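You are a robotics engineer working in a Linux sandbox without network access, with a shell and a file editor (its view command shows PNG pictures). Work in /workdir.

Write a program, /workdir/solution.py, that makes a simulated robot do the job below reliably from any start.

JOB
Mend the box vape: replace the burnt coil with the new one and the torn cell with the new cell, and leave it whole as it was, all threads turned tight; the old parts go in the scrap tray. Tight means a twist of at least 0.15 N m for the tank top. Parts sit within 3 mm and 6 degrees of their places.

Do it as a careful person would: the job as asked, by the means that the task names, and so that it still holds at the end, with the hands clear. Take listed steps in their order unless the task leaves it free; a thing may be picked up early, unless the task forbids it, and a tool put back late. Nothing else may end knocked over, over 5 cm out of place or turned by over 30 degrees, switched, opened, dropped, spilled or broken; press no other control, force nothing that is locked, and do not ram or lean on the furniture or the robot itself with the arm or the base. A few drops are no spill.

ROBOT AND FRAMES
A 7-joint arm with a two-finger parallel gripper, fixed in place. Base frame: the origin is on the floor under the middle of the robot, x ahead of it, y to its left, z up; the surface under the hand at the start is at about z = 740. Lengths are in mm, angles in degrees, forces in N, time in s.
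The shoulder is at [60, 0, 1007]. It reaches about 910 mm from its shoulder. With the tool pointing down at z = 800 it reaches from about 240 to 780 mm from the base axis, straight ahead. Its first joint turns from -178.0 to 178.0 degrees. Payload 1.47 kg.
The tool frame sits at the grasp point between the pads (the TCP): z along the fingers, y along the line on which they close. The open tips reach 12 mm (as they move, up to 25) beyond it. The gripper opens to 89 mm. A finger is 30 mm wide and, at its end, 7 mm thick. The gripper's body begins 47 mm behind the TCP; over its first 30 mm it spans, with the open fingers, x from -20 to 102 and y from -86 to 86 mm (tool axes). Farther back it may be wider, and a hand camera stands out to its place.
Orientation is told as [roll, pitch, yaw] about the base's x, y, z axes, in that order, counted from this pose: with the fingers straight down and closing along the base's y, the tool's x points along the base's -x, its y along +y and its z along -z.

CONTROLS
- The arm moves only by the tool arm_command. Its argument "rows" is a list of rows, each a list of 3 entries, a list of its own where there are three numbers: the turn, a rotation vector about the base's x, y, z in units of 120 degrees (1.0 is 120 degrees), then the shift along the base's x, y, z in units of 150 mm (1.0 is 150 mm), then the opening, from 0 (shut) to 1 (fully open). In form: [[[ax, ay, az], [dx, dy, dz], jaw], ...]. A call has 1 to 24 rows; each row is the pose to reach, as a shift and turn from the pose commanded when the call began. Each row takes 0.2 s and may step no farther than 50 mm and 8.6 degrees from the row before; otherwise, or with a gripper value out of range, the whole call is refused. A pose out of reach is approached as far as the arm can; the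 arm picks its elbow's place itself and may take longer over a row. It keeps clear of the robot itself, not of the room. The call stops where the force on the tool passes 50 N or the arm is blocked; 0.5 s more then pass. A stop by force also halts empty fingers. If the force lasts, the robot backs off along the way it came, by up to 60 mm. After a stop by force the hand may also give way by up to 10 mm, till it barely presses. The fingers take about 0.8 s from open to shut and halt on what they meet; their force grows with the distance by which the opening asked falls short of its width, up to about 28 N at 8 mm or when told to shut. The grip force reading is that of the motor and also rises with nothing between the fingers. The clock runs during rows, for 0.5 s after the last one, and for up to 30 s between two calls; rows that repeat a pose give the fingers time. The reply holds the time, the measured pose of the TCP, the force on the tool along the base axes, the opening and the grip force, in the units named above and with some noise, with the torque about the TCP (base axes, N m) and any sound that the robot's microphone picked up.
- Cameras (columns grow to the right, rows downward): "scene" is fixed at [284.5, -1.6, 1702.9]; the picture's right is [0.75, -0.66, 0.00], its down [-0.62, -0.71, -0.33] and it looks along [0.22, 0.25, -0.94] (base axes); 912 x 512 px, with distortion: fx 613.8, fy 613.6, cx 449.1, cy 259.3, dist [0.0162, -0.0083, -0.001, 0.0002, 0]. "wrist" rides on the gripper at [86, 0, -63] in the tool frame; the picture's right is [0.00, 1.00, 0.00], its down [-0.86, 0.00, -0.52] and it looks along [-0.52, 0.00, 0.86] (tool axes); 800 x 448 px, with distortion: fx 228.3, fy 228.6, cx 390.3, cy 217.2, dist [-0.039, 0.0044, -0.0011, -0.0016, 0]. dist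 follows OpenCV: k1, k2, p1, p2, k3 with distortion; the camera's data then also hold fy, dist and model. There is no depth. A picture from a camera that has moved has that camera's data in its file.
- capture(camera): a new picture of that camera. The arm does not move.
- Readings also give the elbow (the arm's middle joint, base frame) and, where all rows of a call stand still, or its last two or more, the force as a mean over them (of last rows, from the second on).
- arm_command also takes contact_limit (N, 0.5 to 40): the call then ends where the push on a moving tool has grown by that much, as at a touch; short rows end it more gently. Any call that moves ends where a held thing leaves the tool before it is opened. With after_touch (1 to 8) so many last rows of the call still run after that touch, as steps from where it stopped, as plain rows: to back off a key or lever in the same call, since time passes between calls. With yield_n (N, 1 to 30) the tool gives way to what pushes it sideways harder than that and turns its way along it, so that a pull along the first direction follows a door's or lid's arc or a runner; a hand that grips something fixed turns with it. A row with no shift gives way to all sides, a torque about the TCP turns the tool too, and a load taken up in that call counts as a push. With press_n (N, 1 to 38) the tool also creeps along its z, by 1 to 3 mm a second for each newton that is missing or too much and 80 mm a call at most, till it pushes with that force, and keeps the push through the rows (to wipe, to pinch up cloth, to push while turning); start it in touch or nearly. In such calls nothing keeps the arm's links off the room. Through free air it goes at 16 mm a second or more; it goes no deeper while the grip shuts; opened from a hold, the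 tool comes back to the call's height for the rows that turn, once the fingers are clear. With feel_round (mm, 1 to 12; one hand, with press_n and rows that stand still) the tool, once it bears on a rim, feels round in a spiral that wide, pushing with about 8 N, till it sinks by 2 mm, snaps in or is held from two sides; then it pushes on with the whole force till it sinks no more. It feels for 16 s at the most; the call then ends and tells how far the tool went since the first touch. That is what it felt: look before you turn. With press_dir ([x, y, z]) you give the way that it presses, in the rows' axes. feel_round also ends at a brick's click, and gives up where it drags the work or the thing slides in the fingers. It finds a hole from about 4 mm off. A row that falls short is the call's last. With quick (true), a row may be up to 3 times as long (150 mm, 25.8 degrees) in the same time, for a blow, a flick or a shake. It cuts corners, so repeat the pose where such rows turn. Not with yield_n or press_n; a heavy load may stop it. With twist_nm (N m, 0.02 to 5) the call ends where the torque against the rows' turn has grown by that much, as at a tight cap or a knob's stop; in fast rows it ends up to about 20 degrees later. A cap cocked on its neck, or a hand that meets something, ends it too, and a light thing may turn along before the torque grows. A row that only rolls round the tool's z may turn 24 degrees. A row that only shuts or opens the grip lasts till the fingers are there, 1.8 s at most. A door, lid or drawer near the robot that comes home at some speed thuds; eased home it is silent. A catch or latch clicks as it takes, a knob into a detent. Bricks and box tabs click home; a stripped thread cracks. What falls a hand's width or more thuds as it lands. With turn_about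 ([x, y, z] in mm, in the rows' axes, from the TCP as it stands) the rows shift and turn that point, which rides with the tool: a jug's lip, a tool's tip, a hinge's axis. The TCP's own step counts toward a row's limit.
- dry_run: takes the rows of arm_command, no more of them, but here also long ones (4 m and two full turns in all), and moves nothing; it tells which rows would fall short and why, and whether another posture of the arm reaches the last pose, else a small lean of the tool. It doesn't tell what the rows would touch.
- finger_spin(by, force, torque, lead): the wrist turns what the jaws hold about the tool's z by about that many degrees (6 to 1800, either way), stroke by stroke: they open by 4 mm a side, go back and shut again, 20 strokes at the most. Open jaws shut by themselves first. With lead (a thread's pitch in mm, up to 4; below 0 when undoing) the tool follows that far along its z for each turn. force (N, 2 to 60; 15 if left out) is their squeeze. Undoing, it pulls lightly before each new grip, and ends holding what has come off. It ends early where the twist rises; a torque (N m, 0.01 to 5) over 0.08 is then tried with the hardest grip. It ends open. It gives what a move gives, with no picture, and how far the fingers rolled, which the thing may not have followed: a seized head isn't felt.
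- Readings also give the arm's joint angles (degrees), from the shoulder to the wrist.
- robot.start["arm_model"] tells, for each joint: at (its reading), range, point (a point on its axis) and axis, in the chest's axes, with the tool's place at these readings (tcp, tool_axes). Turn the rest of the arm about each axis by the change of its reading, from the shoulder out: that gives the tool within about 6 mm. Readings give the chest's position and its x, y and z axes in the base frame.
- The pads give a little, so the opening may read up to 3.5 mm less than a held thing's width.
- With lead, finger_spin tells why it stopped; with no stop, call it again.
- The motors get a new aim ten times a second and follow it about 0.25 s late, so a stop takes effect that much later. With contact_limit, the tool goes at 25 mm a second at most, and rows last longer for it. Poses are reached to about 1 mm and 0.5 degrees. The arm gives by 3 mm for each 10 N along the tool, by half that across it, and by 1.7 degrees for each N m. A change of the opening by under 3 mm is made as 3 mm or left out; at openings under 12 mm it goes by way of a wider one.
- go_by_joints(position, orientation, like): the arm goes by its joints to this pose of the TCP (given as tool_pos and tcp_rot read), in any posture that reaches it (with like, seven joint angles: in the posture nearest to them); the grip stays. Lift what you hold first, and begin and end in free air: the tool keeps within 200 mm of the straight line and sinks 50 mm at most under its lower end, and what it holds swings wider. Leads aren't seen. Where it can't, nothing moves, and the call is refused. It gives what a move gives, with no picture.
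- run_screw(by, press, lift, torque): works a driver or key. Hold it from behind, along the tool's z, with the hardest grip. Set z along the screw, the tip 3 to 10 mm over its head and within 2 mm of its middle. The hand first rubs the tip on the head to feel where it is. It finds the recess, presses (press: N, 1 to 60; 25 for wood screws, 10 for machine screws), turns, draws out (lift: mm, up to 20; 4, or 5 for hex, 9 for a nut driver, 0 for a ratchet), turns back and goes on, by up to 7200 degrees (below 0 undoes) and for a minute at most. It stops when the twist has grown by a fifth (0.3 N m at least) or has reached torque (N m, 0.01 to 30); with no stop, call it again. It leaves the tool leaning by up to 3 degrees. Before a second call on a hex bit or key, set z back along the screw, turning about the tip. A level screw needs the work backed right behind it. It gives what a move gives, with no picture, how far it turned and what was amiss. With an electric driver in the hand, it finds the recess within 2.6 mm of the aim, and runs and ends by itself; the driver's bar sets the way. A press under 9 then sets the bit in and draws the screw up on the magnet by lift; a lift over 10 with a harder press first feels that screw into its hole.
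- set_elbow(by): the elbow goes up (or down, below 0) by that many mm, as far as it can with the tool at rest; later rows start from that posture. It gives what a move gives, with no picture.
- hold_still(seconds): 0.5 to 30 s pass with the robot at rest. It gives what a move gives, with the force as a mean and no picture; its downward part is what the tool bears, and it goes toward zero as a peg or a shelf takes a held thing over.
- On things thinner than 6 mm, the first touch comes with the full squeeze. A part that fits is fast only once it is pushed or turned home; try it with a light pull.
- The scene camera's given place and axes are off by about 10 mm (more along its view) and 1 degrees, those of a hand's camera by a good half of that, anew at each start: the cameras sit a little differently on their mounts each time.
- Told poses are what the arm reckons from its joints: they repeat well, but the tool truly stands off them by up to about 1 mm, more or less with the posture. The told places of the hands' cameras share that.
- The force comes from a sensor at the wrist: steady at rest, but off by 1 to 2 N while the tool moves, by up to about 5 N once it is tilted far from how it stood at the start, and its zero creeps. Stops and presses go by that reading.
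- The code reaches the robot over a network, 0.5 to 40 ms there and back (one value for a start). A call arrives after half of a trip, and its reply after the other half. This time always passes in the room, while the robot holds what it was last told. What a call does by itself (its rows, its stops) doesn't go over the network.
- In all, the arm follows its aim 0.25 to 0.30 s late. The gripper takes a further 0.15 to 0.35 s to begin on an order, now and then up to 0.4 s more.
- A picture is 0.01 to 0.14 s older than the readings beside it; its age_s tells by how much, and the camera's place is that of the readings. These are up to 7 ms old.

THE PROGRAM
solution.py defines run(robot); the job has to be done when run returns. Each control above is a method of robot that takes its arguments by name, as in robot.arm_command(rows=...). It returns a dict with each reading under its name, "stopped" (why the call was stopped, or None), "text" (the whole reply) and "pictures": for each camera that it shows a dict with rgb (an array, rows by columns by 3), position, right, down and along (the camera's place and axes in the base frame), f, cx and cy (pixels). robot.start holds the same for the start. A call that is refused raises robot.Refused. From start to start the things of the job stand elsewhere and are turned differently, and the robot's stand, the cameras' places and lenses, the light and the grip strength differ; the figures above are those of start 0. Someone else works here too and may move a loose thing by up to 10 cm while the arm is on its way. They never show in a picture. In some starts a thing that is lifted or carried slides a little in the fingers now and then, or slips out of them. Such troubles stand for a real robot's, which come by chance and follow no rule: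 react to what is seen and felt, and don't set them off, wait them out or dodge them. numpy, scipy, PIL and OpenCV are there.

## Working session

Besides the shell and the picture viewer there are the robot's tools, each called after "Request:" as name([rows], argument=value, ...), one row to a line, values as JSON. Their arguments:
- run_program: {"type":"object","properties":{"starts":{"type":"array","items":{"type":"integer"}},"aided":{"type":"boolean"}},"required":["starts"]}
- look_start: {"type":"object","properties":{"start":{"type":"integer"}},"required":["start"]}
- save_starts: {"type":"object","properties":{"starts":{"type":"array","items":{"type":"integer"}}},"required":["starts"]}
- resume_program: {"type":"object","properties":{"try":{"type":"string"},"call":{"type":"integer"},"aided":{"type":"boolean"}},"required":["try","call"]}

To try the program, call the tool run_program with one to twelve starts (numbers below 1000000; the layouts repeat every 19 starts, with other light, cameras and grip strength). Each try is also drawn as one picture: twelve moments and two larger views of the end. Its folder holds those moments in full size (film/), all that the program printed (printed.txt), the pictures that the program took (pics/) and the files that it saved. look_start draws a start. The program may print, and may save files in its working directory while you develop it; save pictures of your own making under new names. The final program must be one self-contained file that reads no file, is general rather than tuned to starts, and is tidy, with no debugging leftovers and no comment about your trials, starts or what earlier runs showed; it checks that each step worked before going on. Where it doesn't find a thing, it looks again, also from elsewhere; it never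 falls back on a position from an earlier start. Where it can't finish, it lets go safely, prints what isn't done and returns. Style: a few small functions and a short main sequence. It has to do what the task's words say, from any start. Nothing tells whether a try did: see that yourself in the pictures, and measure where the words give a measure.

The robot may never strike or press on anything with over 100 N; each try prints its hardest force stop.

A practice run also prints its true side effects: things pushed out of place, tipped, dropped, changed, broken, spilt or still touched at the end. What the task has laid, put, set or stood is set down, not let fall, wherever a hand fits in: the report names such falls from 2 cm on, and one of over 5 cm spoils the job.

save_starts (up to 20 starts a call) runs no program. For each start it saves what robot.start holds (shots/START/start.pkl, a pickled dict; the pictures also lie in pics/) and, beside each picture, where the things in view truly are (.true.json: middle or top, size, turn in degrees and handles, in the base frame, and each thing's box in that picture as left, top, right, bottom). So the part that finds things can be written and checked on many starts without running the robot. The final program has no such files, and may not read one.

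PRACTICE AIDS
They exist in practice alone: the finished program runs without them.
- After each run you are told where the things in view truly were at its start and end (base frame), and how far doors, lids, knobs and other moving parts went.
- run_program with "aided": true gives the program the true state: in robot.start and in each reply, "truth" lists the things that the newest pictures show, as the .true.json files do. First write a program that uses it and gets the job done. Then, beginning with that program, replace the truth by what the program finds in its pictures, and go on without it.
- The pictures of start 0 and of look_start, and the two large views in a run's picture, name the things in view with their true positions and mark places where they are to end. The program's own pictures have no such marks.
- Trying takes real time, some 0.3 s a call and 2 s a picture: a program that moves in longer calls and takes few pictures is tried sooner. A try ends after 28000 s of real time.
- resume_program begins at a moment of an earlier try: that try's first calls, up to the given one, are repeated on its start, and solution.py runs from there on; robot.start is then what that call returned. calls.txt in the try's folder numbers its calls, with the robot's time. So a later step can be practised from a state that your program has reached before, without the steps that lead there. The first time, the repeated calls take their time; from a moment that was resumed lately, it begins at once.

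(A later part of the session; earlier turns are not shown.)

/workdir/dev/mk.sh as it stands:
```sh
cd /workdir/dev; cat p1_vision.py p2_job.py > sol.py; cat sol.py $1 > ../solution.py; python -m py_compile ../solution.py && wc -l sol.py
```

Request:
run_program(starts=[67,68,69,70,71,72,73,74,75,76,77,78], aided=true)

```text
start 67: the program ran to its end; ended at 836 s after 485 calls; force stops 0; side effects: none; picture: runs/045_start67/film.png
truly, at the start (base frame, mm): new coil middle [657.0, 270.0, 752.0], turned -120.0 degrees; tank glass middle [670.0, 193.0, 845.0], turned -90.0 degrees; new cell middle [562.0, 289.0, 777.0], turned -103.0 degrees; tank top middle [670.0, 193.0, 853.0], turned -90.0 degrees; drip tip middle [670.0, 193.0, 878.0], turned -90.0 degrees; cell cap middle [670.0, 157.0, 831.0], turned -90.0 degrees; scrap top [660.0, -15.0, 744.0], turned -90.0 degrees
truly, at the end (base frame, mm): tank glass middle [670.0, 193.0, 845.0], turned 60.0 degrees; tank top middle [670.0, 193.0, 853.0], turned 105.0 degrees; drip tip middle [670.0, 193.0, 878.0], turned 105.0 degrees; cell cap middle [670.0, 157.0, 831.0], turned -25.0 degrees; burnt coil middle [659.0, -9.0, 756.0], turned 0.0 degrees; torn cell middle [643.0, 23.0, 776.0], turned -89.0 degrees; scrap top [660.0, -15.0, 744.0], turned -90.0 degrees; scrap tray middle [660.0, -15.0, 750.0], turned -90.0 degrees; box vape middle [670.0, 175.0, 790.0], turned -90.0 degrees; thumb nut middle [650.0, -190.0, 747.0], turned -90.0 degrees; thumb nut middle [590.0, -190.0, 747.0], turned -90.0 degrees; thumb nut middle [710.0, -190.0, 747.0], turned -90.0 degrees; spares holder middle [578.0, 291.0, 753.0], turned -63.0 degrees; vape leaflet middle [923.0, 109.0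, 873.0], turned -108.0 degrees; thumb nut middle [770.0, -190.0, 747.0], turned -90.0 degrees; bearing bar middle [635.0, -260.0, 747.0], turned -90.0 degrees
The vape is mended and the old parts are in the scrap tray.

start 68: the program ran to its end; ended at 792 s after 461 calls; force stops 0; side effects: none; picture: runs/045_start68/film.png
truly, at the start (base frame, mm): new coil middle [496.0, 170.0, 752.0], turned -166.0 degrees; tank glass middle [620.0, 343.0, 845.0], turned -90.0 degrees; new cell middle [565.0, 388.0, 772.0], turned 0.0 degrees; tank top middle [620.0, 343.0, 853.0], turned -90.0 degrees; drip tip middle [620.0, 343.0, 878.0], turned -90.0 degrees; cell cap middle [620.0, 307.0, 831.0], turned -90.0 degrees; scrap top [610.0, 135.0, 744.0], turned -90.0 degrees; thumb nut middle [540.0, -40.0, 747.0], turned -90.0 degrees; thumb nut middle [600.0, -40.0, 747.0], turned -90.0 degrees; bearing bar middle [585.0, -110.0, 747.0], turned -90.0 degrees; bearing bar middle [585.0, -165.0, 747.0], turned -90.0 degrees; side frame middle [585.0, -225.0, 775.0], turned -90.0 degrees; thumb nut middle [660.0, -40.0, 747.0], turned -90.0 degrees
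truly, at the end (base frame, mm): tank glass middle [620.0, 343.0, 845.0], turned 91.0 degrees; tank top middle [620.0, 343.0, 853.0], turned 104.0 degrees; drip tip middle [620.0, 343.0, 878.0], turned 104.0 degrees; cell cap middle [620.0, 307.0, 831.0], turned 68.0 degrees; burnt coil middle [613.0, 158.0, 756.0], turned 93.0 degrees; torn cell middle [613.0, 110.0, 776.0], turned -86.0 degrees; scrap top [610.0, 135.0, 744.0], turned -90.0 degrees; scrap tray middle [610.0, 135.0, 750.0], turned -90.0 degrees; thumb nut middle [600.0, -40.0, 747.0], turned -90.0 degrees; box vape middle [620.0, 325.0, 790.0], turned -90.0 degrees; thumb nut middle [540.0, -40.0, 747.0], turned -90.0 degrees; thumb nut middle [660.0, -40.0, 747.0], turned -90.0 degrees; thumb nut middle [720.0, -40.0, 747.0], turned -90.0 degrees; bearing bar middle [585.0, -110.0, 747.0], turned -90.0 degrees; vape leaflet middle [875.0, 287.0, 873.0], turned -106.0 degrees; mill hopper middle [720.0, -145.0, 761.0], turned -90.0 degrees
The vape is mended and the old parts are in the scrap tray.

start 69: the program ran to its end; ended at 821 s after 473 calls; force stops 0; side effects: none; picture: runs/045_start69/film.png
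truly, at the start (base frame, mm): new coil middle [648.0, 353.0, 752.0], turned -109.0 degrees; tank glass middle [570.0, 93.0, 845.0], turned -90.0 degrees; new cell middle [426.0, 110.0, 772.0], turned -131.0 degrees; tank top middle [570.0, 93.0, 853.0], turned -90.0 degrees; drip tip middle [570.0, 93.0, 878.0], turned -90.0 degrees; cell cap middle [570.0, 57.0, 831.0], turned -90.0 degrees; scrap top [560.0, -115.0, 744.0], turned -90.0 degrees; thumb nut middle [490.0, -290.0, 747.0], turned -90.0 degrees; thumb nut middle [550.0, -290.0, 747.0], turned -90.0 degrees; scrap tray middle [560.0, -115.0, 750.0], turned -90.0 degrees; bearing bar middle [535.0, -360.0, 747.0], turned -90.0 degrees; thumb nut middle [610.0, -290.0, 747.0], turned -90.0 degrees; bearing bar middle [535.0, -415.0, 747.0], turned -90.0 degrees; side frame middle [535.0, -475.0, 775.0], turned -90.0 degrees; thumb nut middle [670.0, -290.0, 747.0], turned -90.0 degrees; mill hopper middle [670.0, -395.0, 761.0], turned -90.0 degrees
truly, at the end (base frame, mm): tank glass middle [570.0, 92.0, 845.0], turned -72.0 degrees; tank top middle [570.0, 92.0, 853.0], turned 125.0 degrees; drip tip middle [570.0, 92.0, 878.0], turned 125.0 degrees; cell cap middle [570.0, 56.0, 831.0], turned 81.0 degrees; burnt coil middle [567.0, -75.0, 756.0], turned -86.0 degrees; torn cell middle [535.0, -73.0, 776.0], turned 131.0 degrees; scrap top [560.0, -115.0, 744.0], turned -90.0 degrees; scrap tray middle [560.0, -115.0, 750.0], turned -90.0 degrees; box vape middle [570.0, 74.0, 790.0], turned -90.0 degrees; vape leaflet middle [793.0, 21.0, 873.0], turned -96.0 degrees; thumb nut middle [550.0, -290.0, 747.0], turned -90.0 degrees; thumb nut middle [490.0, -290.0, 747.0], turned -90.0 degrees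; thumb nut middle [610.0, -290.0, 747.0], turned -90.0 degrees; thumb nut middle [670.0, -290.0, 747.0], turned -90.0 degrees; spares holder middle [540.0, 245.0, 753.0], turned -90.0 degrees; bearing bar middle [535.0, -360.0, 747.0], turned -90.0 degrees
The vape is mended and the old parts are in the scrap tray.

start 70: the program ran to its end; ended at 804 s after 462 calls; force stops 0; side effects: none; picture: runs/045_start70/film.png
truly, at the start (base frame, mm): new coil middle [508.0, 71.0, 752.0], turned 68.0 degrees; tank glass middle [570.0, 143.0, 845.0], turned -90.0 degrees; new cell middle [497.0, 449.0, 772.0], turned 110.0 degrees; tank top middle [570.0, 143.0, 853.0], turned -90.0 degrees; drip tip middle [570.0, 143.0, 878.0], turned -90.0 degrees; cell cap middle [570.0, 107.0, 831.0], turned -90.0 degrees; scrap top [560.0, -65.0, 744.0], turned -90.0 degrees; box vape middle [570.0, 125.0, 790.0], turned -90.0 degrees; spares holder middle [540.0, 295.0, 753.0], turned -90.0 degrees
truly, at the end (base frame, mm): tank glass middle [570.0, 143.0, 845.0], turned -111.0 degrees; tank top middle [570.0, 143.0, 853.0], turned 119.0 degrees; cell cap middle [570.0, 107.0, 831.0], turned -90.0 degrees; burnt coil middle [554.0, -56.0, 756.0], turned -86.0 degrees; torn cell middle [537.0, -25.0, 776.0], turned -82.0 degrees; scrap top [560.0, -65.0, 744.0], turned -90.0 degrees; scrap tray middle [560.0, -65.0, 750.0], turned -90.0 degrees; box vape middle [570.0, 125.0, 790.0], turned -90.0 degrees; thumb nut middle [550.0, -240.0, 747.0], turned -90.0 degrees; thumb nut middle [490.0, -240.0, 747.0], turned -90.0 degrees; thumb nut middle [610.0, -240.0, 747.0], turned -90.0 degrees; vape leaflet middle [800.0, 137.0, 873.0],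 turned -76.0 degrees; thumb nut middle [670.0, -240.0, 747.0], turned -90.0 degrees; spares holder middle [540.0, 295.0, 753.0], turned -90.0 degrees; bearing bar middle [535.0, -310.0, 747.0], turned -90.0 degrees; bearing bar middle [535.0, -365.0, 747.0], turned -90.0 degrees
The vape is mended and the old parts are in the scrap tray.

start 71: the program ran to its end; ended at 820 s after 466 calls; force stops 0; side effects: none; picture: runs/045_start71/film.png
truly, at the start (base frame, mm): new coil middle [624.0, 295.0, 752.0], turned 30.0 degrees; tank glass middle [570.0, 243.0, 845.0], turned -90.0 degrees; new cell middle [489.0, 555.0, 772.0], turned -50.0 degrees; tank top middle [570.0, 243.0, 853.0], turned -90.0 degrees; drip tip middle [570.0, 243.0, 878.0], turned -90.0 degrees; cell cap middle [570.0, 207.0, 831.0], turned -90.0 degrees; scrap top [560.0, 35.0, 744.0], turned -90.0 degrees
truly, at the end (base frame, mm): tank glass middle [570.0, 243.0, 845.0], turned -81.0 degrees; tank top middle [570.0, 243.0, 853.0], turned 109.0 degrees; drip tip middle [570.0, 243.0, 878.0], turned 109.0 degrees; cell cap middle [570.0, 207.0, 831.0], turned -102.0 degrees; burnt coil middle [554.0, 58.0, 756.0], turned -73.0 degrees; torn cell middle [553.0, 11.0, 776.0], turned -75.0 degrees; scrap top [560.0, 35.0, 744.0], turned -90.0 degrees; scrap tray middle [560.0, 35.0, 750.0], turned -90.0 degrees; box vape middle [570.0, 225.0, 790.0], turned -90.0 degrees; thumb nut middle [550.0, -140.0, 747.0], turned -90.0 degrees; thumb nut middle [490.0, -140.0, 747.0], turned -90.0 degrees; thumb nut middle [610.0, -140.0, 747.0], turned -90.0 degrees; thumb nut middle [670.0, -140.0, 747.0], turned -90.0 degrees; vape leaflet middle [780.0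, 184.0, 873.0], turned -95.0 degrees; bearing bar middle [535.0, -210.0, 747.0], turned -90.0 degrees; bearing bar middle [535.0, -265.0, 747.0], turned -90.0 degrees
The vape is mended and the old parts are in the scrap tray.

start 72: the program ran to its end; ended at 869 s after 492 calls; force stops 0; side effects: none; picture: runs/045_start72/film.png
truly, at the start (base frame, mm): new coil middle [514.0, 380.0, 752.0], turned -148.0 degrees; tank glass middle [620.0, 193.0, 845.0], turned -90.0 degrees; new cell middle [597.0, 434.0, 772.0], turned -14.0 degrees; tank top middle [620.0, 193.0, 853.0], turned -90.0 degrees; drip tip middle [620.0, 193.0, 878.0], turned -90.0 degrees; cell cap middle [620.0, 157.0, 831.0], turned -90.0 degrees; scrap top [610.0, -15.0, 744.0], turned -90.0 degrees
truly, at the end (base frame, mm): tank glass middle [620.0, 193.0, 845.0], turned -100.0 degrees; tank top middle [620.0, 193.0, 853.0], turned 167.0 degrees; drip tip middle [620.0, 193.0, 878.0], turned 167.0 degrees; cell cap middle [620.0, 157.0, 831.0], turned -21.0 degrees; burnt coil middle [633.0, 20.0, 756.0], turned 2.0 degrees; torn cell middle [584.0, -44.0, 776.0], turned -97.0 degrees; scrap top [610.0, -15.0, 744.0], turned -90.0 degrees; scrap tray middle [610.0, -15.0, 750.0], turned -90.0 degrees; thumb nut middle [600.0, -190.0, 747.0], turned -90.0 degrees; thumb nut middle [540.0, -190.0, 747.0], turned -90.0 degrees; box vape middle [620.0, 175.0, 790.0], turned -90.0 degrees; thumb nut middle [660.0, -190.0, 747.0], turned -90.0 degrees; thumb nut middle [720.0, -190.0, 747.0], turned -90.0 degrees; bearing bar middle [585.0, -260.0, 747.0], turned -90.0 degrees; vape leaflet middle [832.0, 148.0, 873.0], turned -79.0 degrees; bearing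 bar middle [585.0, -315.0, 747.0], turned -90.0 degrees
The vape is mended and the old parts are in the scrap tray.

start 73: the program ran to its end; ended at 930 s after 536 calls; force stops 0; side effects: none; picture: runs/045_start73/film.png
truly, at the start (base frame, mm): new coil middle [620.0, 344.0, 752.0], turned 152.0 degrees; tank glass middle [570.0, 293.0, 845.0], turned -90.0 degrees; new cell middle [417.0, 335.0, 749.0], turned -55.0 degrees; tank top middle [570.0, 293.0, 853.0], turned -90.0 degrees; drip tip middle [570.0, 293.0, 878.0], turned -90.0 degrees; cell cap middle [570.0, 257.0, 831.0], turned -90.0 degrees; scrap top [560.0, 85.0, 744.0], turned -90.0 degrees
truly, at the end (base frame, mm): tank glass middle [570.0, 293.0, 845.0], turned -70.0 degrees; tank top middle [570.0, 293.0, 853.0], turned 106.0 degrees; drip tip middle [570.0, 293.0, 878.0], turned 106.0 degrees; cell cap middle [570.0, 257.0, 831.0], turned 45.0 degrees; burnt coil middle [559.0, 93.0, 756.0], turned 149.0 degrees; torn cell middle [576.0, 124.0, 776.0], turned -68.0 degrees; scrap top [561.0, 85.0, 744.0], turned -90.0 degrees; scrap tray middle [561.0, 85.0, 750.0], turned -90.0 degrees; box vape middle [570.0, 275.0, 790.0], turned -90.0 degrees; vape leaflet middle [792.0, 230.0, 873.0], turned -102.0 degrees; thumb nut middle [610.0, -90.0, 747.0], turned -90.0 degrees; spares holder middle [480.0, 380.0, 753.0], turned -72.0 degrees; thumb nut middle [670.0, -90.0, 747.0], turned -90.0 degrees; mill hopper middle [670.0, -195.0, 761.0], turned -90.0 degrees; bearing bar middle [535.0, -215.0, 747.0], turned -90.0 degrees; side frame middle [535.0, -275.0, 775.0], turned -90.0 degrees
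The vape is mended and the old parts are in the scrap tray.

start 74: the program ran to its end; ended at 803 s after 464 calls; force stops 0; side effects: none; picture: runs/045_start74/film.png
truly, at the start (base frame, mm): new coil middle [325.0, 446.0, 752.0], turned 32.0 degrees; tank glass middle [479.0, 469.0, 845.0], turned -45.0 degrees; new cell middle [284.0, 513.0, 772.0], turned 48.0 degrees; tank top middle [479.0, 469.0, 853.0], turned -45.0 degrees; drip tip middle [479.0, 469.0, 878.0], turned -45.0 degrees; cell cap middle [504.0, 443.0, 831.0], turned -45.0 degrees; scrap top [619.0, 315.0, 744.0], turned -45.0 degrees
truly, at the end (base frame, mm): tank glass middle [479.0, 469.0, 845.0], turned -45.0 degrees; tank top middle [479.0, 469.0, 853.0], turned 170.0 degrees; drip tip middle [479.0, 469.0, 878.0], turned 170.0 degrees; cell cap middle [504.0, 443.0, 831.0], turned -47.0 degrees; burnt coil middle [615.0, 319.0, 756.0], turned -39.0 degrees; torn cell middle [568.0, 319.0, 776.0], turned -32.0 degrees; scrap top [619.0, 315.0, 744.0], turned -45.0 degrees; scrap tray middle [619.0, 315.0, 750.0], turned -45.0 degrees; box vape middle [491.0, 456.0, 790.0], turned -45.0 degrees; thumb nut middle [693.0, 141.0, 747.0], turned -45.0 degrees; thumb nut middle [735.0, 184.0, 747.0], turned -45.0 degrees; thumb nut middle [778.0, 226.0, 747.0], turned -45.0 degrees; vape leaflet middle [663.0, 627.0, 873.0], turned -65.0 degrees; thumb nut middle [820.0, 269.0, 747.0], turned -45.0 degrees; spares holder middle [350.0, 555.0, 753.0], turned -45.0 degrees; bearing bar middle [774.0, 124.0, 747.0], turned -45.0 degrees
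The vape is mended and the old parts are in the scrap tray.

start 75: the program ran to its end; ended at 797 s after 464 calls; force stops 0; side effects: none; picture: runs/045_start75/film.png
truly, at the start (base frame, mm): new coil middle [397.0, 248.0, 752.0], turned 50.0 degrees; tank glass middle [570.0, 93.0, 845.0], turned -90.0 degrees; new cell middle [501.0, 22.0, 772.0], turned 92.0 degrees; tank top middle [570.0, 93.0, 853.0], turned -90.0 degrees; drip tip middle [570.0, 93.0, 878.0], turned -90.0 degrees; cell cap middle [570.0, 57.0, 831.0], turned -90.0 degrees; scrap top [560.0, -115.0, 744.0], turned -90.0 degrees; spares holder middle [540.0, 245.0, 753.0], turned -90.0 degrees; box vape middle [570.0, 75.0, 790.0], turned -90.0 degrees
truly, at the end (base frame, mm): tank glass middle [570.0, 92.0, 845.0], turned 20.0 degrees; tank top middle [570.0, 92.0, 853.0], turned 121.0 degrees; drip tip middle [570.0, 92.0, 878.0], turned 121.0 degrees; cell cap middle [570.0, 56.0, 831.0], turned 9.0 degrees; burnt coil middle [559.0, -100.0, 756.0], turned -90.0 degrees; torn cell middle [542.0, -133.0, 776.0], turned -96.0 degrees; scrap top [560.0, -115.0, 744.0], turned -90.0 degrees; scrap tray middle [560.0, -115.0, 750.0], turned -90.0 degrees; box vape middle [570.0, 74.0, 790.0], turned -90.0 degrees; thumb nut middle [550.0, -290.0, 747.0], turned -90.0 degrees; thumb nut middle [490.0, -290.0, 747.0], turned -90.0 degrees; thumb nut middle [610.0, -290.0, 747.0], turned -90.0 degrees; thumb nut middle [670.0, -290.0, 747.0], turned -90.0 degrees; vape leaflet middle [796.0, 14.0, 873.0], turned -78.0 degrees; bearing bar middle [535.0, -360.0, 747.0], turned -90.0 degrees; bearing bar middle [535.0, -415.0, 747.0], turned -90.0 degrees
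The vape is mended and the old parts are in the scrap tray.

start 76: the program ran to its end; ended at 856 s after 492 calls; force stops 0; side effects: none; picture: runs/045_start76/film.png
truly, at the start (base frame, mm): new coil middle [487.0, 297.0, 752.0], turned 45.0 degrees; tank glass middle [570.0, 193.0, 845.0], turned -90.0 degrees; new cell middle [602.0, 354.0, 772.0], turned 128.0 degrees; tank top middle [570.0, 193.0, 853.0], turned -90.0 degrees; drip tip middle [570.0, 193.0, 878.0], turned -90.0 degrees; cell cap middle [570.0, 157.0, 831.0], turned -90.0 degrees; scrap top [560.0, -15.0, 744.0], turned -90.0 degrees
truly, at the end (base frame, mm): tank glass middle [570.0, 193.0, 845.0], turned -69.0 degrees; tank top middle [570.0, 193.0, 853.0], turned 118.0 degrees; drip tip middle [570.0, 193.0, 878.0], turned 118.0 degrees; cell cap middle [570.0, 157.0, 831.0], turned -95.0 degrees; burnt coil middle [569.0, 9.0, 756.0], turned 1.0 degrees; torn cell middle [569.0, -39.0, 776.0], turned -82.0 degrees; scrap top [561.0, -15.0, 744.0], turned -90.0 degrees; scrap tray middle [561.0, -15.0, 750.0], turned -90.0 degrees; box vape middle [570.0, 175.0, 790.0], turned -90.0 degrees; thumb nut middle [550.0, -190.0, 747.0], turned -90.0 degrees; thumb nut middle [610.0, -190.0, 747.0], turned -90.0 degrees; thumb nut middle [490.0, -190.0, 747.0], turned -90.0 degrees; thumb nut middle [670.0, -190.0, 747.0], turned -90.0 degrees; bearing bar middle [535.0, -260.0, 747.0], turned -90.0 degrees; mill hopper middle [670.0, -295.0, 761.0], turned -90.0 degrees; bearing bar middle [535.0, -315.0, 747.0], turned -90.0 degrees
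The vape is mended and the old parts are in the scrap tray.

start 77: the program ran to its end; ended at 856 s after 501 calls; force stops 0; side effects: none; picture: runs/045_start77/film.png
truly, at the start (base frame, mm): new coil middle [610.0, 147.0, 752.0], turned 69.0 degrees; tank glass middle [670.0, 93.0, 845.0], turned -90.0 degrees; new cell middle [724.0, 302.0, 772.0], turned -52.0 degrees; tank top middle [670.0, 93.0, 853.0], turned -90.0 degrees; drip tip middle [670.0, 93.0, 878.0], turned -90.0 degrees; cell cap middle [670.0, 57.0, 831.0], turned -90.0 degrees; scrap top [660.0, -115.0, 744.0], turned -90.0 degrees; thumb nut middle [590.0, -290.0, 747.0], turned -90.0 degrees; bearing bar middle [635.0, -360.0, 747.0], turned -90.0 degrees; thumb nut middle [650.0, -290.0, 747.0], turned -90.0 degrees; side frame middle [635.0, -475.0, 775.0], turned -90.0 degrees; bearing bar middle [635.0, -415.0, 747.0], turned -90.0 degrees
truly, at the end (base frame, mm): tank glass middle [670.0, 93.0, 845.0], turned 71.0 degrees; tank top middle [670.0, 93.0, 853.0], turned 116.0 degrees; drip tip middle [670.0, 93.0, 878.0], turned 116.0 degrees; cell cap middle [670.0, 57.0, 831.0], turned 67.0 degrees; burnt coil middle [653.0, -91.0, 756.0], turned -147.0 degrees; torn cell middle [652.0, -139.0, 776.0], turned -92.0 degrees; scrap top [660.0, -115.0, 744.0], turned -90.0 degrees; scrap tray middle [660.0, -115.0, 750.0], turned -90.0 degrees; box vape middle [670.0, 75.0, 790.0], turned -90.0 degrees; thumb nut middle [650.0, -290.0, 747.0], turned -90.0 degrees; thumb nut middle [590.0, -290.0, 747.0], turned -90.0 degrees; thumb nut middle [710.0, -290.0, 747.0], turned -90.0 degrees; thumb nut middle [770.0, -290.0, 747.0], turned -90.0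 degrees; bearing bar middle [635.0, -360.0, 747.0], turned -90.0 degrees; vape leaflet middle [889.0, 84.0, 873.0], turned -100.0 degrees; mill hopper middle [770.0, -395.0, 761.0], turned -90.0 degrees
The vape is mended and the old parts are in the scrap tray.

start 78: the program ran to its end; ended at 836 s after 485 calls; force stops 0; side effects: none; picture: runs/045_start78/film.png
truly, at the start (base frame, mm): new coil middle [617.0, 287.0, 752.0], turned -41.0 degrees; tank glass middle [570.0, 193.0, 845.0], turned -90.0 degrees; new cell middle [701.0, 387.0, 772.0], turned 18.0 degrees; tank top middle [570.0, 193.0, 853.0], turned -90.0 degrees; drip tip middle [570.0, 193.0, 878.0], turned -90.0 degrees; cell cap middle [570.0, 157.0, 831.0], turned -90.0 degrees; scrap top [560.0, -15.0, 744.0], turned -90.0 degrees; box vape middle [570.0, 175.0, 790.0], turned -90.0 degrees; scrap tray middle [560.0, -15.0, 750.0], turned -90.0 degrees; thumb nut middle [490.0, -190.0, 747.0], turned -90.0 degrees; spares holder middle [540.0, 345.0, 753.0], turned -90.0 degrees
truly, at the end (base frame, mm): tank glass middle [570.0, 192.0, 845.0], turned -9.0 degrees; tank top middle [570.0, 192.0, 853.0], turned 114.0 degrees; drip tip middle [570.0, 192.0, 878.0], turned 114.0 degrees; cell cap middle [570.0, 156.0, 831.0], turned -21.0 degrees; burnt coil middle [562.0, 3.0, 756.0], turned -99.0 degrees; torn cell middle [546.0, -45.0, 776.0], turned -80.0 degrees; scrap top [560.0, -15.0, 744.0], turned -90.0 degrees; scrap tray middle [560.0, -15.0, 750.0], turned -90.0 degrees; thumb nut middle [550.0, -190.0, 747.0], turned -90.0 degrees; thumb nut middle [490.0, -190.0, 747.0], turned -90.0 degrees; box vape middle [570.0, 174.0, 790.0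], turned -90.0 degrees; thumb nut middle [610.0, -190.0, 747.0], turned -90.0 degrees; thumb nut middle [670.0, -190.0, 747.0], turned -90.0 degrees; bearing bar middle [535.0, -260.0, 747.0], turned -90.0 degrees; vape leaflet middle [793.0, 111.0, 873.0], turned -88.0 degrees; bearing bar middle [535.0, -315.0, 747.0], turned -90.0 degrees
The vape is mended and the old parts are in the scrap tray.
```

```bash
cd /workdir/dev && cp sol.py ok_045.py && sh mk.sh && cmp sol.py ../solution.py && cmp sol.py ok_045.py && grep -c Spy ../solution.py; wc -l ../solution.py; sed -n 1,520p ../solution.py
```

```text
1135 sol.py
0
1135 ../solution.py
"""Mend the box vape: a new coil and a new cell go in, the old ones go to the scrap tray.

Lengths are in mm, angles in degrees, forces in N and torques in N m, in the base frame.
"""
from collections import namedtuple
from contextlib import suppress
from itertools import product, repeat

import cv2
import numpy as np
from scipy import interpolate, ndimage, optimize
from scipy.spatial.transform import Rotation

TABLE = 740.0
UP = np.array([0.0, 0.0, 1.0])


class Trouble(Exception):
    """A step did not work."""


# ---------------------------------------------------------------------------- geometry

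def heading(angle):
    angle = np.radians(angle)
    return np.stack([np.cos(angle), np.sin(angle), 0 * angle], -1)


def bearing(vector):
    return np.degrees(np.arctan2(vector[..., 1], vector[..., 0]))


def unit(vector):
    return vector / (np.linalg.norm(vector, axis=-1, keepdims=True) + 1e-9)


def at(place, z):
    return np.array([place[0], place[1], z], float)


def apart(a, b):
    """Distance seen from above."""
    return np.hypot(a[..., 0] - b[..., 0], a[..., 1] - b[..., 1])


def about_z(angle):
    return Rotation.from_euler("z", angle, degrees=True).as_matrix()


def mean_of(values, counted):
    return (values * counted).sum(-1) / counted.sum(-1).clip(1)


def block(*spans, step):
    """Points that fill a box, given its span along each axis."""
    axes = [np.linspace(low, high, int(np.ceil((high - low) / step)) + 1) for low, high in spans]
    return np.stack(np.meshgrid(*axes, indexing="ij"), -1).reshape(-1, len(spans))


def climb(score, start, spread, samples=48, rounds=10):
    """The parameters near start with the best score, by a search that narrows round by round."""
    random = np.random.default_rng(0)
    best, spread = np.array(start, float), np.diag(spread)
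    for _ in range(rounds):
        steps = random.normal(size=(samples // 2, len(best)))
        steps = np.vstack([steps, -steps])
        good = steps[np.argsort(-score(best + steps @ spread.T))[:samples // 6]]
        best = best + spread @ good.mean(0)
        spread = spread @ np.linalg.cholesky(0.7 * good.T @ good / len(good) + 0.15 * np.eye(len(best)))
    return best


# ---------------------------------------------------------------------------- pictures

# Lightness, red-green and yellow-blue as logarithms relative to the table, and the spread of each.
PAINTS = {
    "table": ((-0.2, 0.0, 0.0), (0.7, 0.05, 0.045)),
    "shade": ((-0.3, 0.0, -0.01), (0.6, 0.08, 0.07)),
    "glass": ((0.0, -0.015, 0.01), (0.55, 0.035, 0.05)),
    "rim": ((0.05, -0.015, 0.01), (0.5, 0.035, 0.05)),
    "white": ((0.35, 0.04, 0.09), (0.45, 0.07, 0.06)),
    "bright": ((0.35, 0.04, 0.09), (0.5, 0.08, 0.08)),
    "chrome": ((-0.2, 0.0, 0.0), (0.8, 0.1, 0.13)),
    "dark": ((-1.85, 0.0, -0.04), (0.65, 0.12, 0.14)),
    "black": ((-1.8, 0.0, 0.0), (0.7, 0.17, 0.17)),
    "gloss": ((-1.3, 0.0, 0.0), (0.9, 0.15, 0.15)),
    "hollow": ((-2.8, 0.0, 0.0), (0.25, 0.3, 0.3)),
    "burnt": ((-1.9, 0.45, 0.7), (0.5, 0.35, 0.7)),
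    "red": ((-1.1, 0.65, 0.3), (0.7, 0.35, 0.3)),
    "pale red": ((-0.6, 0.42, 0.2), (0.7, 0.2, 0.22)),
    "pink": ((-0.3, 0.72, 0.28), (0.75, 0.25, 0.45)),
    "pale pink": ((0.0, 0.38, 0.1), (0.5, 0.18, 0.25)),
    "pale green": ((-0.2, -0.35, 0.2), (0.6, 0.18, 0.2)),
    "green": ((-0.8, -0.8, 0.42), (0.6, 0.3, 0.25)),
    "blue": ((-0.7, -0.7, -0.95), (0.7, 0.35, 0.4)),
    "yellow": ((-0.2, 0.3, 1.45), (0.7, 0.2, 0.45)),
    "glare": ((0.2, 0.2, 0.95), (0.5, 0.12, 0.3)),
    "wood": ((-0.35, 0.4, 0.65), (0.6, 0.15, 0.2)),
}
GLINTS = {"chrome": 0.1, "bright": 0.1, "glass": 0.016, "rim": 0.025}  # the contrast that these show
BACKGROUND = ("shade", "yellow", "glare", "wood", "blue")


def blur(image, sigma):
    return cv2.GaussianBlur(image, (0, 0), sigma)


def likeness(tone, paint):
    """How much like a paint, or each like its own, the tones are, from 0 to 1."""
    middle, spread = np.float32([PAINTS[name] for name in np.atleast_1d(paint)]).swapaxes(0, 1)
    return np.exp(-0.5 * (((tone - middle) / spread) ** 2).sum(-1))


def look_up(image, pixels, outside=0):
    pixels = np.float32(pixels)
    count = pixels.size // 2
    rows = np.resize(pixels, (count // 1000 + 1, 1000, 2))
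    values = cv2.remap(image, rows, None, cv2.INTER_LINEAR, borderValue=(outside,) * 3)
    return values.reshape(-1, *image.shape[2:])[:count].reshape(pixels.shape[:-1] + image.shape[2:])


class View:
    """A picture, with its edges, its tones and where it shows bare table."""

    def __init__(self, picture, mount=np.zeros(6)):
        self.lens = np.array([[picture["f"], 0, picture["cx"]], [0, picture["fy"], picture["cy"]], [0, 0, 1]])
        self.told_place = np.array(picture["position"], float)
        self.told_axes = np.array([picture["right"], picture["down"], picture["along"]], float)
        self.remount(mount)
        rgb = np.float32(cv2.undistort(picture["rgb"], self.lens, np.array(picture["dist"])))

        down, right = np.gradient(blur(rgb, 0.7), axis=(0, 1))
        across, along, both = (right ** 2).sum(2), (down ** 2).sum(2), (right * down).sum(2)
        strongest = cv2.dilate(across + along, np.ones((3, 3))) + 4 * np.median(across + along) + 1
        self.edges = np.dstack([along - across, -2 * both]) / np.float32(strongest)[..., None]
        self.soft_edges = 2 * blur(self.edges, 2)

        tone = np.log(rgb + 8) @ np.float32([[1 / 3, 1, 0.5], [1 / 3, -1, 0.5], [1 / 3, 0, -1]])
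        light, smooth = tone[..., 0], blur(tone, 1.5)
        self.contrast = blur(np.abs(blur(light, 0.8) - blur(light, 2.5)), 1.5)
        calm = self.contrast < 0.012
        greys = smooth[calm & (light > 3.8) & (np.abs(smooth[..., 1:]).max(2) < 0.35)]
        table = np.median(greys[greys[:, 2] <= np.percentile(greys[:, 2], 55)], 0)
        self.tone = tone - table
        self.background = np.max([likeness(self.tone, paint) for paint in BACKGROUND], 0)
        self.bare = np.float32(calm & (likeness(smooth - table, "table") > 0.4))

    def remount(self, mount):
        """Correct the camera's told pose by a shift and a turn in its own axes."""
        self.place = self.told_place + mount[:3] @ self.told_axes
        self.axes = Rotation.from_rotvec(mount[3:], degrees=True).as_matrix().T @ self.told_axes

    def pixels(self, points):
        rays = np.float32(points - self.place) @ np.float32(self.lens @ self.axes).T
        return rays[..., :2] / np.maximum(rays[..., 2:], 1)

    def frames(self, points):
        return (abs(2 * self.pixels(points) / self.bare.shape[::-1] - 1) < 0.97).all(-1)

    def shows(self, points, paint):
        pixels = self.pixels(points)
        glints = look_up(self.contrast, pixels) / [GLINTS.get(name, 1e-6) for name in np.atleast_1d(paint)]
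        return likeness(look_up(self.tone, pixels, outside=9), paint) * np.minimum(glints, 1) ** 2

    def shows_table(self, points):
        return look_up(self.bare, self.pixels(points)) > 0.5

    def follows(self, points, tangents, soft=False):
        """How well the picture's edges run along the tangents, from -1 to 1."""
        pixels = self.pixels(points)
        u, v = np.moveaxis(self.pixels(points + tangents) - pixels, -1, 0)
        edges = look_up(self.soft_edges if soft else self.edges, pixels)
        return (edges[..., 0] * (u * u - v * v) + edges[..., 1] * 2 * u * v) / (u * u + v * v + 1e-6)


# ---------------------------------------------------------------------------- the parts

def circle(radius, z, count):
    """Points on a level circle, each with its tangent."""
    angles = np.arange(count) * 360 / count
    return np.stack([radius * heading(angles) + z * UP, heading(angles + 90)], 1)


class Part:
    """A turned part. Heights count from its foot.

    profile, marks and stripes are (height, radius) of its corners, of the rings that show on it and of
    where lines run along it as it lies; paints are (height, radius, paint); slopes are those of its axis at rest.
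    bite is where the fingertips hold it. In the vape it stands at station along the stand, with its
    foot at seat; it is free once lifted by depth, and on a rim it stands more than slack too high.
    From close by, it matches the views with a score over sure.
    """

    def __init__(self, name, profile, marks, paints, sure, bite, station, seat, depth, slack,
                 slopes=(90, -90, 0), stripes=()):
        self.name, self.sure, self.bite, self.slopes = name, sure, bite, slopes
        self.station, self.seat, self.depth, self.slack = station, seat, depth, slack
        self.heights, self.radii = np.array(profile, float).T
        self.height, self.radius = self.heights[-1], self.radii.max()
        lines = [circle(r, h - self.height / 2, 24) * [[1], [0]] + [0 * UP, UP] for h, r in stripes]
        self.edges = np.concatenate([*lines, self.wires(marks + profile, 0)])
        self.halo = self.wires(profile, 4)[::2, 0]
        self.spots = np.vstack([circle(r, h - self.height / 2, 12)[:, 0] for h, r, _ in paints])
        self.paints = np.repeat([paint for _, _, paint in paints], 12)
        self.striped = np.arange(len(self.edges)) < 24 * len(stripes)
        marked = np.arange(len(self.edges)) < len(self.edges) - len(self.wires(profile, 0))
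        self.edges_seen = np.where(marked, *(self.in_sight(self.edges[:, 0], -0.4, start) for start in (2, -70)))
        self.halo_seen = self.in_sight(self.halo, 3, -70)
        self.spots_seen = self.in_sight(self.spots, 0.5, 1.5)

    def wires(self, rings, gap):
        """Points with tangents on the rings and the two flanks, a gap off the part. It is seen from +x."""
        middle, stretch = self.height / 2, 1 + 2 * gap / self.height
        edges = [circle(r + gap, (h - middle) * stretch, int(6 + 1.5 * r)) for h, r in rings]
        for h in np.arange(1, self.height, 2.5):
            radius = np.interp(h, self.heights, self.radii) + gap
            edges += [[[(0, side * radius, h - middle), UP]] for side in (-1, 1)]
        return np.concatenate(edges)

    def in_sight(self, points, gap, start):
        """From each elevation in steps of 10: whose line of sight, from start on, stays a gap off the part."""
        sights = heading(np.arange(-90, 91, 10))[:, [0, 2, 1]]
        x, y, z = np.moveaxis(points[:, None] + sights[:, None, None] * np.arange(start, 70)[:, None], -1, 0)
        radii = np.interp(z + self.height / 2, self.heights, self.radii)
        return ~((np.hypot(x, y) < radii + gap) & (abs(z) < self.height / 2 + gap)).any(-1)

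    def below(self, slope):
        """How far the part reaches below its middle."""
        slope = np.radians(slope)[..., None]
        return (self.radii * abs(np.cos(slope)) - (self.heights - self.height / 2) * np.sin(slope)).max(-1)

    def outline(self, pose):
        """Points along the part's axis, 4 mm apart."""
        return pose[:3] + block((-self.height / 2, self.height / 2), step=4) * axis_of(pose)

    def evidence(self, view, poses, soft):
        """How well one view shows the part's edges, its paints, and background all round it, at each pose."""
        sights, axes = unit(view.place - poses[:, :3]), axis_of(poses)
        sides = unit(np.cross(axes, sights))
        middles, frames = poses[:, None, :3], np.stack([np.cross(sides, axes), sides, axes], 1)
        row = np.round(np.degrees(np.arcsin((sights * axes).sum(1))) / 10).astype(int) + 9
        some = slice(None, None, 3 if soft else 1)
        edges = view.follows(middles + self.edges[some, 0] @ frames, self.edges[some, 1] @ frames, soft)
        halo = look_up(view.background, view.pixels(middles + self.halo[some] @ frames))
        spots = view.shows(middles + self.spots[some] @ frames, self.paints[some])
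        rings = (len(poses), len(self.spots) // 12, -1)
        spots, seen = spots.reshape(rings), self.spots_seen[row, some].reshape(rings)
        paints = np.exp(mean_of(np.log(mean_of(spots, seen) + 0.02), seen.any(2)))
        showing = self.edges_seen[row, some] & ~(self.striped[some] & (poses[:, 4:] > 45))
        return mean_of(edges, showing).clip(0), paints, mean_of(halo, self.halo_seen[row, some])

    def match(self, views, poses, soft=False):
        """How well the views show the part at each pose (x, y, z of its middle, heading, slope)."""
        edges, paints, halo = np.swapaxes([self.evidence(view, poses, soft) for view in views], 0, 1)
        scores = np.sqrt(edges) * paints * halo
        # Some views have the part hidden, so only the better ones count.
        counted = np.maximum(np.ceil(0.6 * sum(view.frames(poses[:, :3]) for view in views)), min(len(views), 2))
        return (np.sort(scores, 0)[::-1] * (np.arange(len(views))[:, None] < counted)).sum(0) / counted


def axis_of(pose):
    """The direction from a part's foot to its top."""
    slope = np.radians(pose[..., 4:])
    return heading(pose[..., 3]) * np.cos(slope) + UP * np.sin(slope)


def end_for_end(pose):
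    return pose * [1, 1, 1, 1, -1] + [0, 0, 0, 180, 0]


def cell(name, wrap):
    return Part(name, sure=0.17, bite=51.5, station=18, seat=771, depth=49, slack=6,
                profile=[(0, 9), (65, 9)], marks=[(65, 6.8), (65, 3.7)],
                paints=[(0, 4, wrap), (5, 9, wrap), (25, 9, wrap), (42, 9, wrap),
                        (65, 8, "pale " + wrap), (65, 5.3, "white")])


def coil(name, **looks):
    return Part(name, sure=0.19, bite=10.5, station=-18, seat=825, depth=8, slack=2.5, slopes=(90, 0),
                profile=[(0, 6.3), (22, 6.5), (24, 4)], **looks)


OLD_CELL = cell("torn cell", "pink")
NEW_CELL = cell("new cell", "green")
OLD_COIL = coil("burnt coil", marks=[(24, 4)],
                paints=[(0, 3, "burnt"), (8, 6.5, "burnt"), (18, 6.5, "burnt"), (24, 3, "burnt")])
NEW_COIL = coil("new coil", marks=[(11.5, 6.5), (18.5, 6.5), (24, 4)], stripes=[(8, 6.3)],
                paints=[(3, 6.5, "pale red"), (15, 6.5, "bright"), (24, 2, "bright")])
TOP = Part("tank top", sure=0.15, bite=28, station=-18, seat=835.5, depth=25, slack=9, slopes=(90, 0, 12),
           profile=[(0, 9.3), (16.5, 9.3), (20.5, 4), (24.5, 4), (25, 11.5), (27, 15), (37.5, 15), (39.5, 13),
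                    (40, 7.7), (53.5, 6.4)],
           marks=[(16.5, 9.3), (40, 7.7)], stripes=[(5, 9.3), (12, 9.3), (31, 15), (35, 15)],
           paints=[(4, 9.3, "chrome"), (13, 9.3, "chrome"), (32, 15, "chrome"), (38.5, 14, "chrome"),
                   (44, 7.3, "dark"), (50, 6.7, "dark")])
GLASS = Part("tank glass", sure=0.26, bite=9, station=-18, seat=830, depth=19, slack=1.6, slopes=(90, 0),
             profile=[(0, 15), (30, 15)], marks=[(0, 12), (30, 12), (30, 15)], stripes=[(10, 15), (20, 15)],
             paints=[(0, 7, "glass"), (0, 13.5, "rim"), (8, 15, "glass"), (22, 15, "glass"),
                     (30, 13.5, "rim"), (30, 7, "glass")])
CAP = Part("cell cap", sure=0.3, bite=4, station=18, seat=821, depth=15, slack=5,
           profile=[(0, 13.4), (18.5, 14), (21, 12)], marks=[(0, 10)], stripes=[(12, 14), (16, 14)],
           paints=[(0, 6, "hollow"), (9, 13.7, "black"), (21, 6, "gloss")])


def refine(views, part, start):
    """The pose near the given one and on the same floor that fits the views best, and its score."""
    def resting(poses):
        poses[..., 2] = floor + part.below(poses[..., 4])
        return poses

    def score(poses):
        near = (apart(poses, start) < 12) & (abs(poses[:, 4] - start[4]) < 20)
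        return part.match(views, resting(poses), soft) * near

    pose, floor = start, start[2] - part.below(start[4])
    spread = np.array([2.5, 2.5, 0, 0 if abs(pose[4]) == 90 else 12, 0 if pose[4] in part.slopes else 10])
    for soft, scale in ((True, 1), (False, 0.3)):
        pose = resting(climb(score, pose, spread * scale))
    return pose, part.match(views, pose[None])[0]


def refine_either_way(views, part, pose):
    """Like refine, but turns the part end for end where that fits clearly better."""
    found = refine(views, part, pose)
    if -pose[4] not in part.slopes:
        return found
    turned = refine(views, part, end_for_end(pose))
    return turned if turned[1] > 1.3 * found[1] else found


def search(views, part, places, slopes=None):
    """The best pose of the part at any of the places, at rest or at the given slopes, and its score."""
    if not len(places):
        return np.zeros(5), 0
    rests = [(angle, slope) for slope in slopes or part.slopes
             for angle in range(0, 360, 360 if abs(slope) == 90 else 30)]
    poses = np.array([np.hstack([places + UP * part.below(slope), np.tile([angle, slope], (len(places), 1))])
                      for angle, slope in rests])
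    scores = np.array([part.match(views, row, soft=True) for row in poses])
    found, spacing = [], np.clip(np.sqrt(len(places)) / 2, 7, 20)
    for _ in range(14):
        pose = poses[np.unravel_index(scores.argmax(), scores.shape)]
        found.append(refine(views, part, pose))
        alike = (axis_of(poses) @ axis_of(pose) > 0.8) & (abs(poses[..., 2] - pose[2]) < 3)
        scores[alike & (apart(poses, pose) < spacing)] = -1
    return max(found, key=lambda result: result[1])


# ---------------------------------------------------------------------------- the vape in its stand

STAND_BOXES = [(46.1, 27.1, TABLE, 768.8), (67.9, 12, TABLE, 743.2), (35.7, 14.9, 768.8, 818.7)]
VAPE_ROUNDS = [(18, 13.9, 820, 838.4), (18, 12.2, 838, 841.3), (-18, 15.1, 820, 869.9), (-18, 7.9, 868, 872.5),
               (-18, 6.3, 872, 886.6), (-18, 2.8, 885, 886.6)]


def vape_edges(eye):
    """The edges of the stand and the whole vape that can be seen from a point, in the stand's axes."""
    edges = [circle(r, top, int(6 + 1.7 * r)) + [[x, 0, 0], [0, 0, 0]] for x, r, _, top in VAPE_ROUNDS]
    for length, width, z in [(a, b, top) for a, b, _, top in STAND_BOXES] + [(*STAND_BOXES[0][:2], TABLE)]:
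        for side in (-1, 1):
            edges += [[[(x, side * width, z), (1, 0, 0)] for x in np.arange(3 - length, length - 2, 3.5)],
                      [[(side * length, y, z), (0, 1, 0)] for y in np.arange(3 - width, width - 2, 3.5)]]
    edges = np.concatenate(edges)
    x, y, z = (edges[:, :1] + unit(eye - edges[:, :1]) * np.arange(1.5, 150, 1.5)[:, None]).T
    solids = [((abs(x) < a - 0.3) & (abs(y) < b - 0.3), low, top) for a, b, low, top in STAND_BOXES]
    solids += [(np.hypot(x - middle, y) < r - 0.3, low, top) for middle, r, low, top in VAPE_ROUNDS]
    return edges[~np.any([inside & (z > low) & (z < top - 0.3) for inside, low, top in solids], axis=(0, 1))]


def sight_stand(view, around, reach):
    """Roughly where one view shows the blue stand on bare table, or None."""
    size = int(reach / 2) + 1
    grid = block((-reach, reach), (-reach, reach), (765, 765), step=4).reshape(size, size, 3) + at(around, 0)
    blue, bare = view.shows(grid, "blue") > 0.3, view.shows_table(grid)
    amount = np.minimum(cv2.blur(np.float32(blue), (25, 25)), 0.2)
    score = amount * cv2.blur(np.float32(bare), (45, 45)) * (abs(apart(grid, 0 * UP) - 560) < 280)
    if score.max() < 0.02:
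        return None
    return grid[blue & (apart(grid, grid.reshape(-1, 3)[score.argmax()]) < 90)].mean(0)


def fit_vape(views, around):
    """The vape's x, y and heading (tank to cell), the camera's mount, and the score of that fit."""
    grid = block((-100, 100), (-100, 100), (0, 0), step=2) + at(around, 0)
    blue = grid[sum(view.shows(grid + 755 * UP, "blue") > 0.1 for view in views) >= 2]
    if len(blue) < 50:
        return None, None, 0
    middle = blue.mean(0)
    along = np.linalg.svd(blue - middle, full_matrices=False)[2][0]
    red = sum(view.shows(grid + 810 * UP, "red") for view in views) * (apart(grid, middle) < 45)
    angle = bearing(-along * np.sign(red @ (grid - middle) @ along))
    wires = [vape_edges((view.place - middle) @ about_z(angle)) for view in views]
    start, spread = np.r_[middle[:2], angle, np.zeros(6)], np.array([4, 4, 3, 5, 5, 5, 0.5, 0.5, 0.5])

    def score(steps, soft):
        fit, total = start + steps * spread, 0
        for view, edges in zip(views, wires):
            view.remount(fit[3:])
            edges = edges @ about_z(fit[2]).T
            total += view.follows(edges[:, 0] + at(fit, 0), edges[:, 1], soft).mean()
        return total / len(views) - 5e-4 * (steps[3:] ** 2).sum()

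    def slope(steps, soft):
        return np.array([score(steps + step, soft) - score(steps - step, soft) for step in 0.03 * np.eye(9)]) / 0.06

    steps = climb(lambda tries: np.array([score(each, True) for each in tries]), np.zeros(9), np.ones(9), 240, 15)
    for soft in (True, False):
        steps = optimize.fmin_bfgs(lambda each: -score(each, soft), steps, lambda each: -slope(each, soft),
                                   maxiter=60, disp=False)
    fit = start + steps * spread
    return fit[:3], fit[3:], score(steps, False)


# ---------------------------------------------------------------------------- the map

SQUARE = 4  # edge of a square of the map
TRAY_FLOOR = 4  # over the table


def within(mask):
    """How far each square lies inside the mask."""
    return ndimage.distance_transform_edt(mask) * SQUARE


def largest(mask):
    labels, _ = ndimage.label(mask)
    return (labels == np.bincount(labels[mask], minlength=1).argmax()) & mask


class Map:
    """The table round a place, seen from above: where it is bare, the tray, and how high things stand."""

    def __init__(self, middle):
        self.grid = block((-500, 500), (-500, 500), (TABLE, TABLE), step=SQUARE).reshape(251, 251, 3) + at(middle, 0)
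        self.heights, self.leaflet, self.wide = np.zeros((251, 251)), np.zeros((251, 251)), np.zeros((251, 251), bool)
        self.seen_from, self.layers = np.full((251, 251), np.inf), np.zeros((4, 251, 251), bool)

    def update(self, views, centre):
        """Take over what views from round a centre show, unless it is far off and was seen from closer."""
        def table(height):
            return np.any([view.shows_table(self.grid + height * UP) for view in views], 0)

        def share(height, *paints):
            return np.mean([np.any([view.shows(self.grid + height * UP, paint) > 0.15 for paint in paints], 0)
                            for view in views], 0)

        distance = apart(self.grid, centre)
        fresh = distance < np.maximum(self.seen_from, 200)
        self.seen_from[fresh] = distance[fresh]
        self.layers[:, fresh] = np.array([
            table(0), (share(TRAY_FLOOR, "yellow") > 0) & (share(20, "yellow") > 0) & ~table(20),
            share(5, "wood", "blue") >= 0.5, table(40) | (share(40, "yellow", "wood") > 0)])[:, fresh]
        bare, yellow, low, short = self.layers
        self.bare, yellow = largest(bare), largest(yellow & ~bare)
        self.tray, self.tray_floor = ndimage.binary_fill_holes(yellow), within(yellow) > 8
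        self.low = self.tray | low
        self.plates = cv2.blur(np.float32(self.low), (11, 11))
        # What is wide and of no known colour may be a leaning leaflet.
        inside = within(~self.bare & ~self.low)
        self.wide = within(inside < 30) < 34
        self.leaflet = np.clip(1.9 * (inside - 10), 0, 270) * self.wide
        self.heights = np.where(within(short | self.bare) < 9, 70, 30).clip(self.leaflet)
        self.heights[self.bare | self.tray_floor] = 0
        self.filled = (self.heights > 0) & (self.leaflet < 10)

    def places(self, squares):
        """Where a part may rest on these squares: on the table, or on the tray or a plate."""
        return np.vstack([self.grid[squares & (self.plates < 0.7)],
                          self.grid[squares & (self.plates > 0.2)] + TRAY_FLOOR * UP])

    def squares(self, points):
        """The row and the column under each point."""
        index = np.clip(np.round((points[..., :2] - self.grid[0, 0, :2]) / SQUARE).astype(int), 0, 250)
        return index[..., 0], index[..., 1]

    def covered(self, points, radius):
        """The squares within a radius of any of the points."""
        return np.any([apart(self.grid, point) < radius for point in points], 0)

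    def taken_by(self, part, pose):
        """The squares that a loose part fills, on the open table together with its shadow."""
        return self.covered(part.outline(pose), part.radius + np.where(self.plates < 0.2, 22, 9)) & ~self.low

    def room(self, pieces, heights):
        """How far each set of points stays to the side of all that is as high; below 0 where it meets that."""
        levels = np.unique(np.ceil(heights / 4) * 4)
        gaps = np.dstack([within(heights <= level) - within(heights > level) for level in levels])
        under = [np.searchsorted(levels[1:], points[..., 2] - TABLE - 2) for points in pieces]
        return np.array([gaps[(*self.squares(points), level)].min(1) for points, level in zip(pieces, under)])


# ---------------------------------------------------------------------------- the arm
# A stance is the TCP's x, y, z and the hand's roll, tilt (which raises the camera) and yaw.

RISE = np.array([0, 0, 1.0, 0, 0, 0])
SPIN = np.array([0, 0, 0, 0, 0, 1.0])
SHOULDER = np.array([60, 0, 1007])
WIDE_OPEN = 88.8
PLAY = 14  # how much wider than a part the fingers open
HIGH = 1060
TIP = 25  # how far the fingertips reach beyond the TCP
LEAN = -19  # the tilt at which a lying part is taken; a quarter turn from there stands it up
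REGRASP, BLOCKED, OUT_OF_REACH = 400, 500, 1e6  # as costs

Load = namedtuple("Load", "part middle axis")  # a held part, in the tool's axes


class Slip(Trouble):
    """The held part has left the fingers."""


class OutOfReach(Trouble):
    """The arm fell short of where it was sent."""


def tool_axes(stance):
    return Rotation.from_euler("xyz", stance[..., 3:], degrees=True).as_matrix() * [-1, 1, -1]


def wound(yaw, place):
    """The yaw as the wrist counts it: its range is a full turn from the bearing of the place on."""
```

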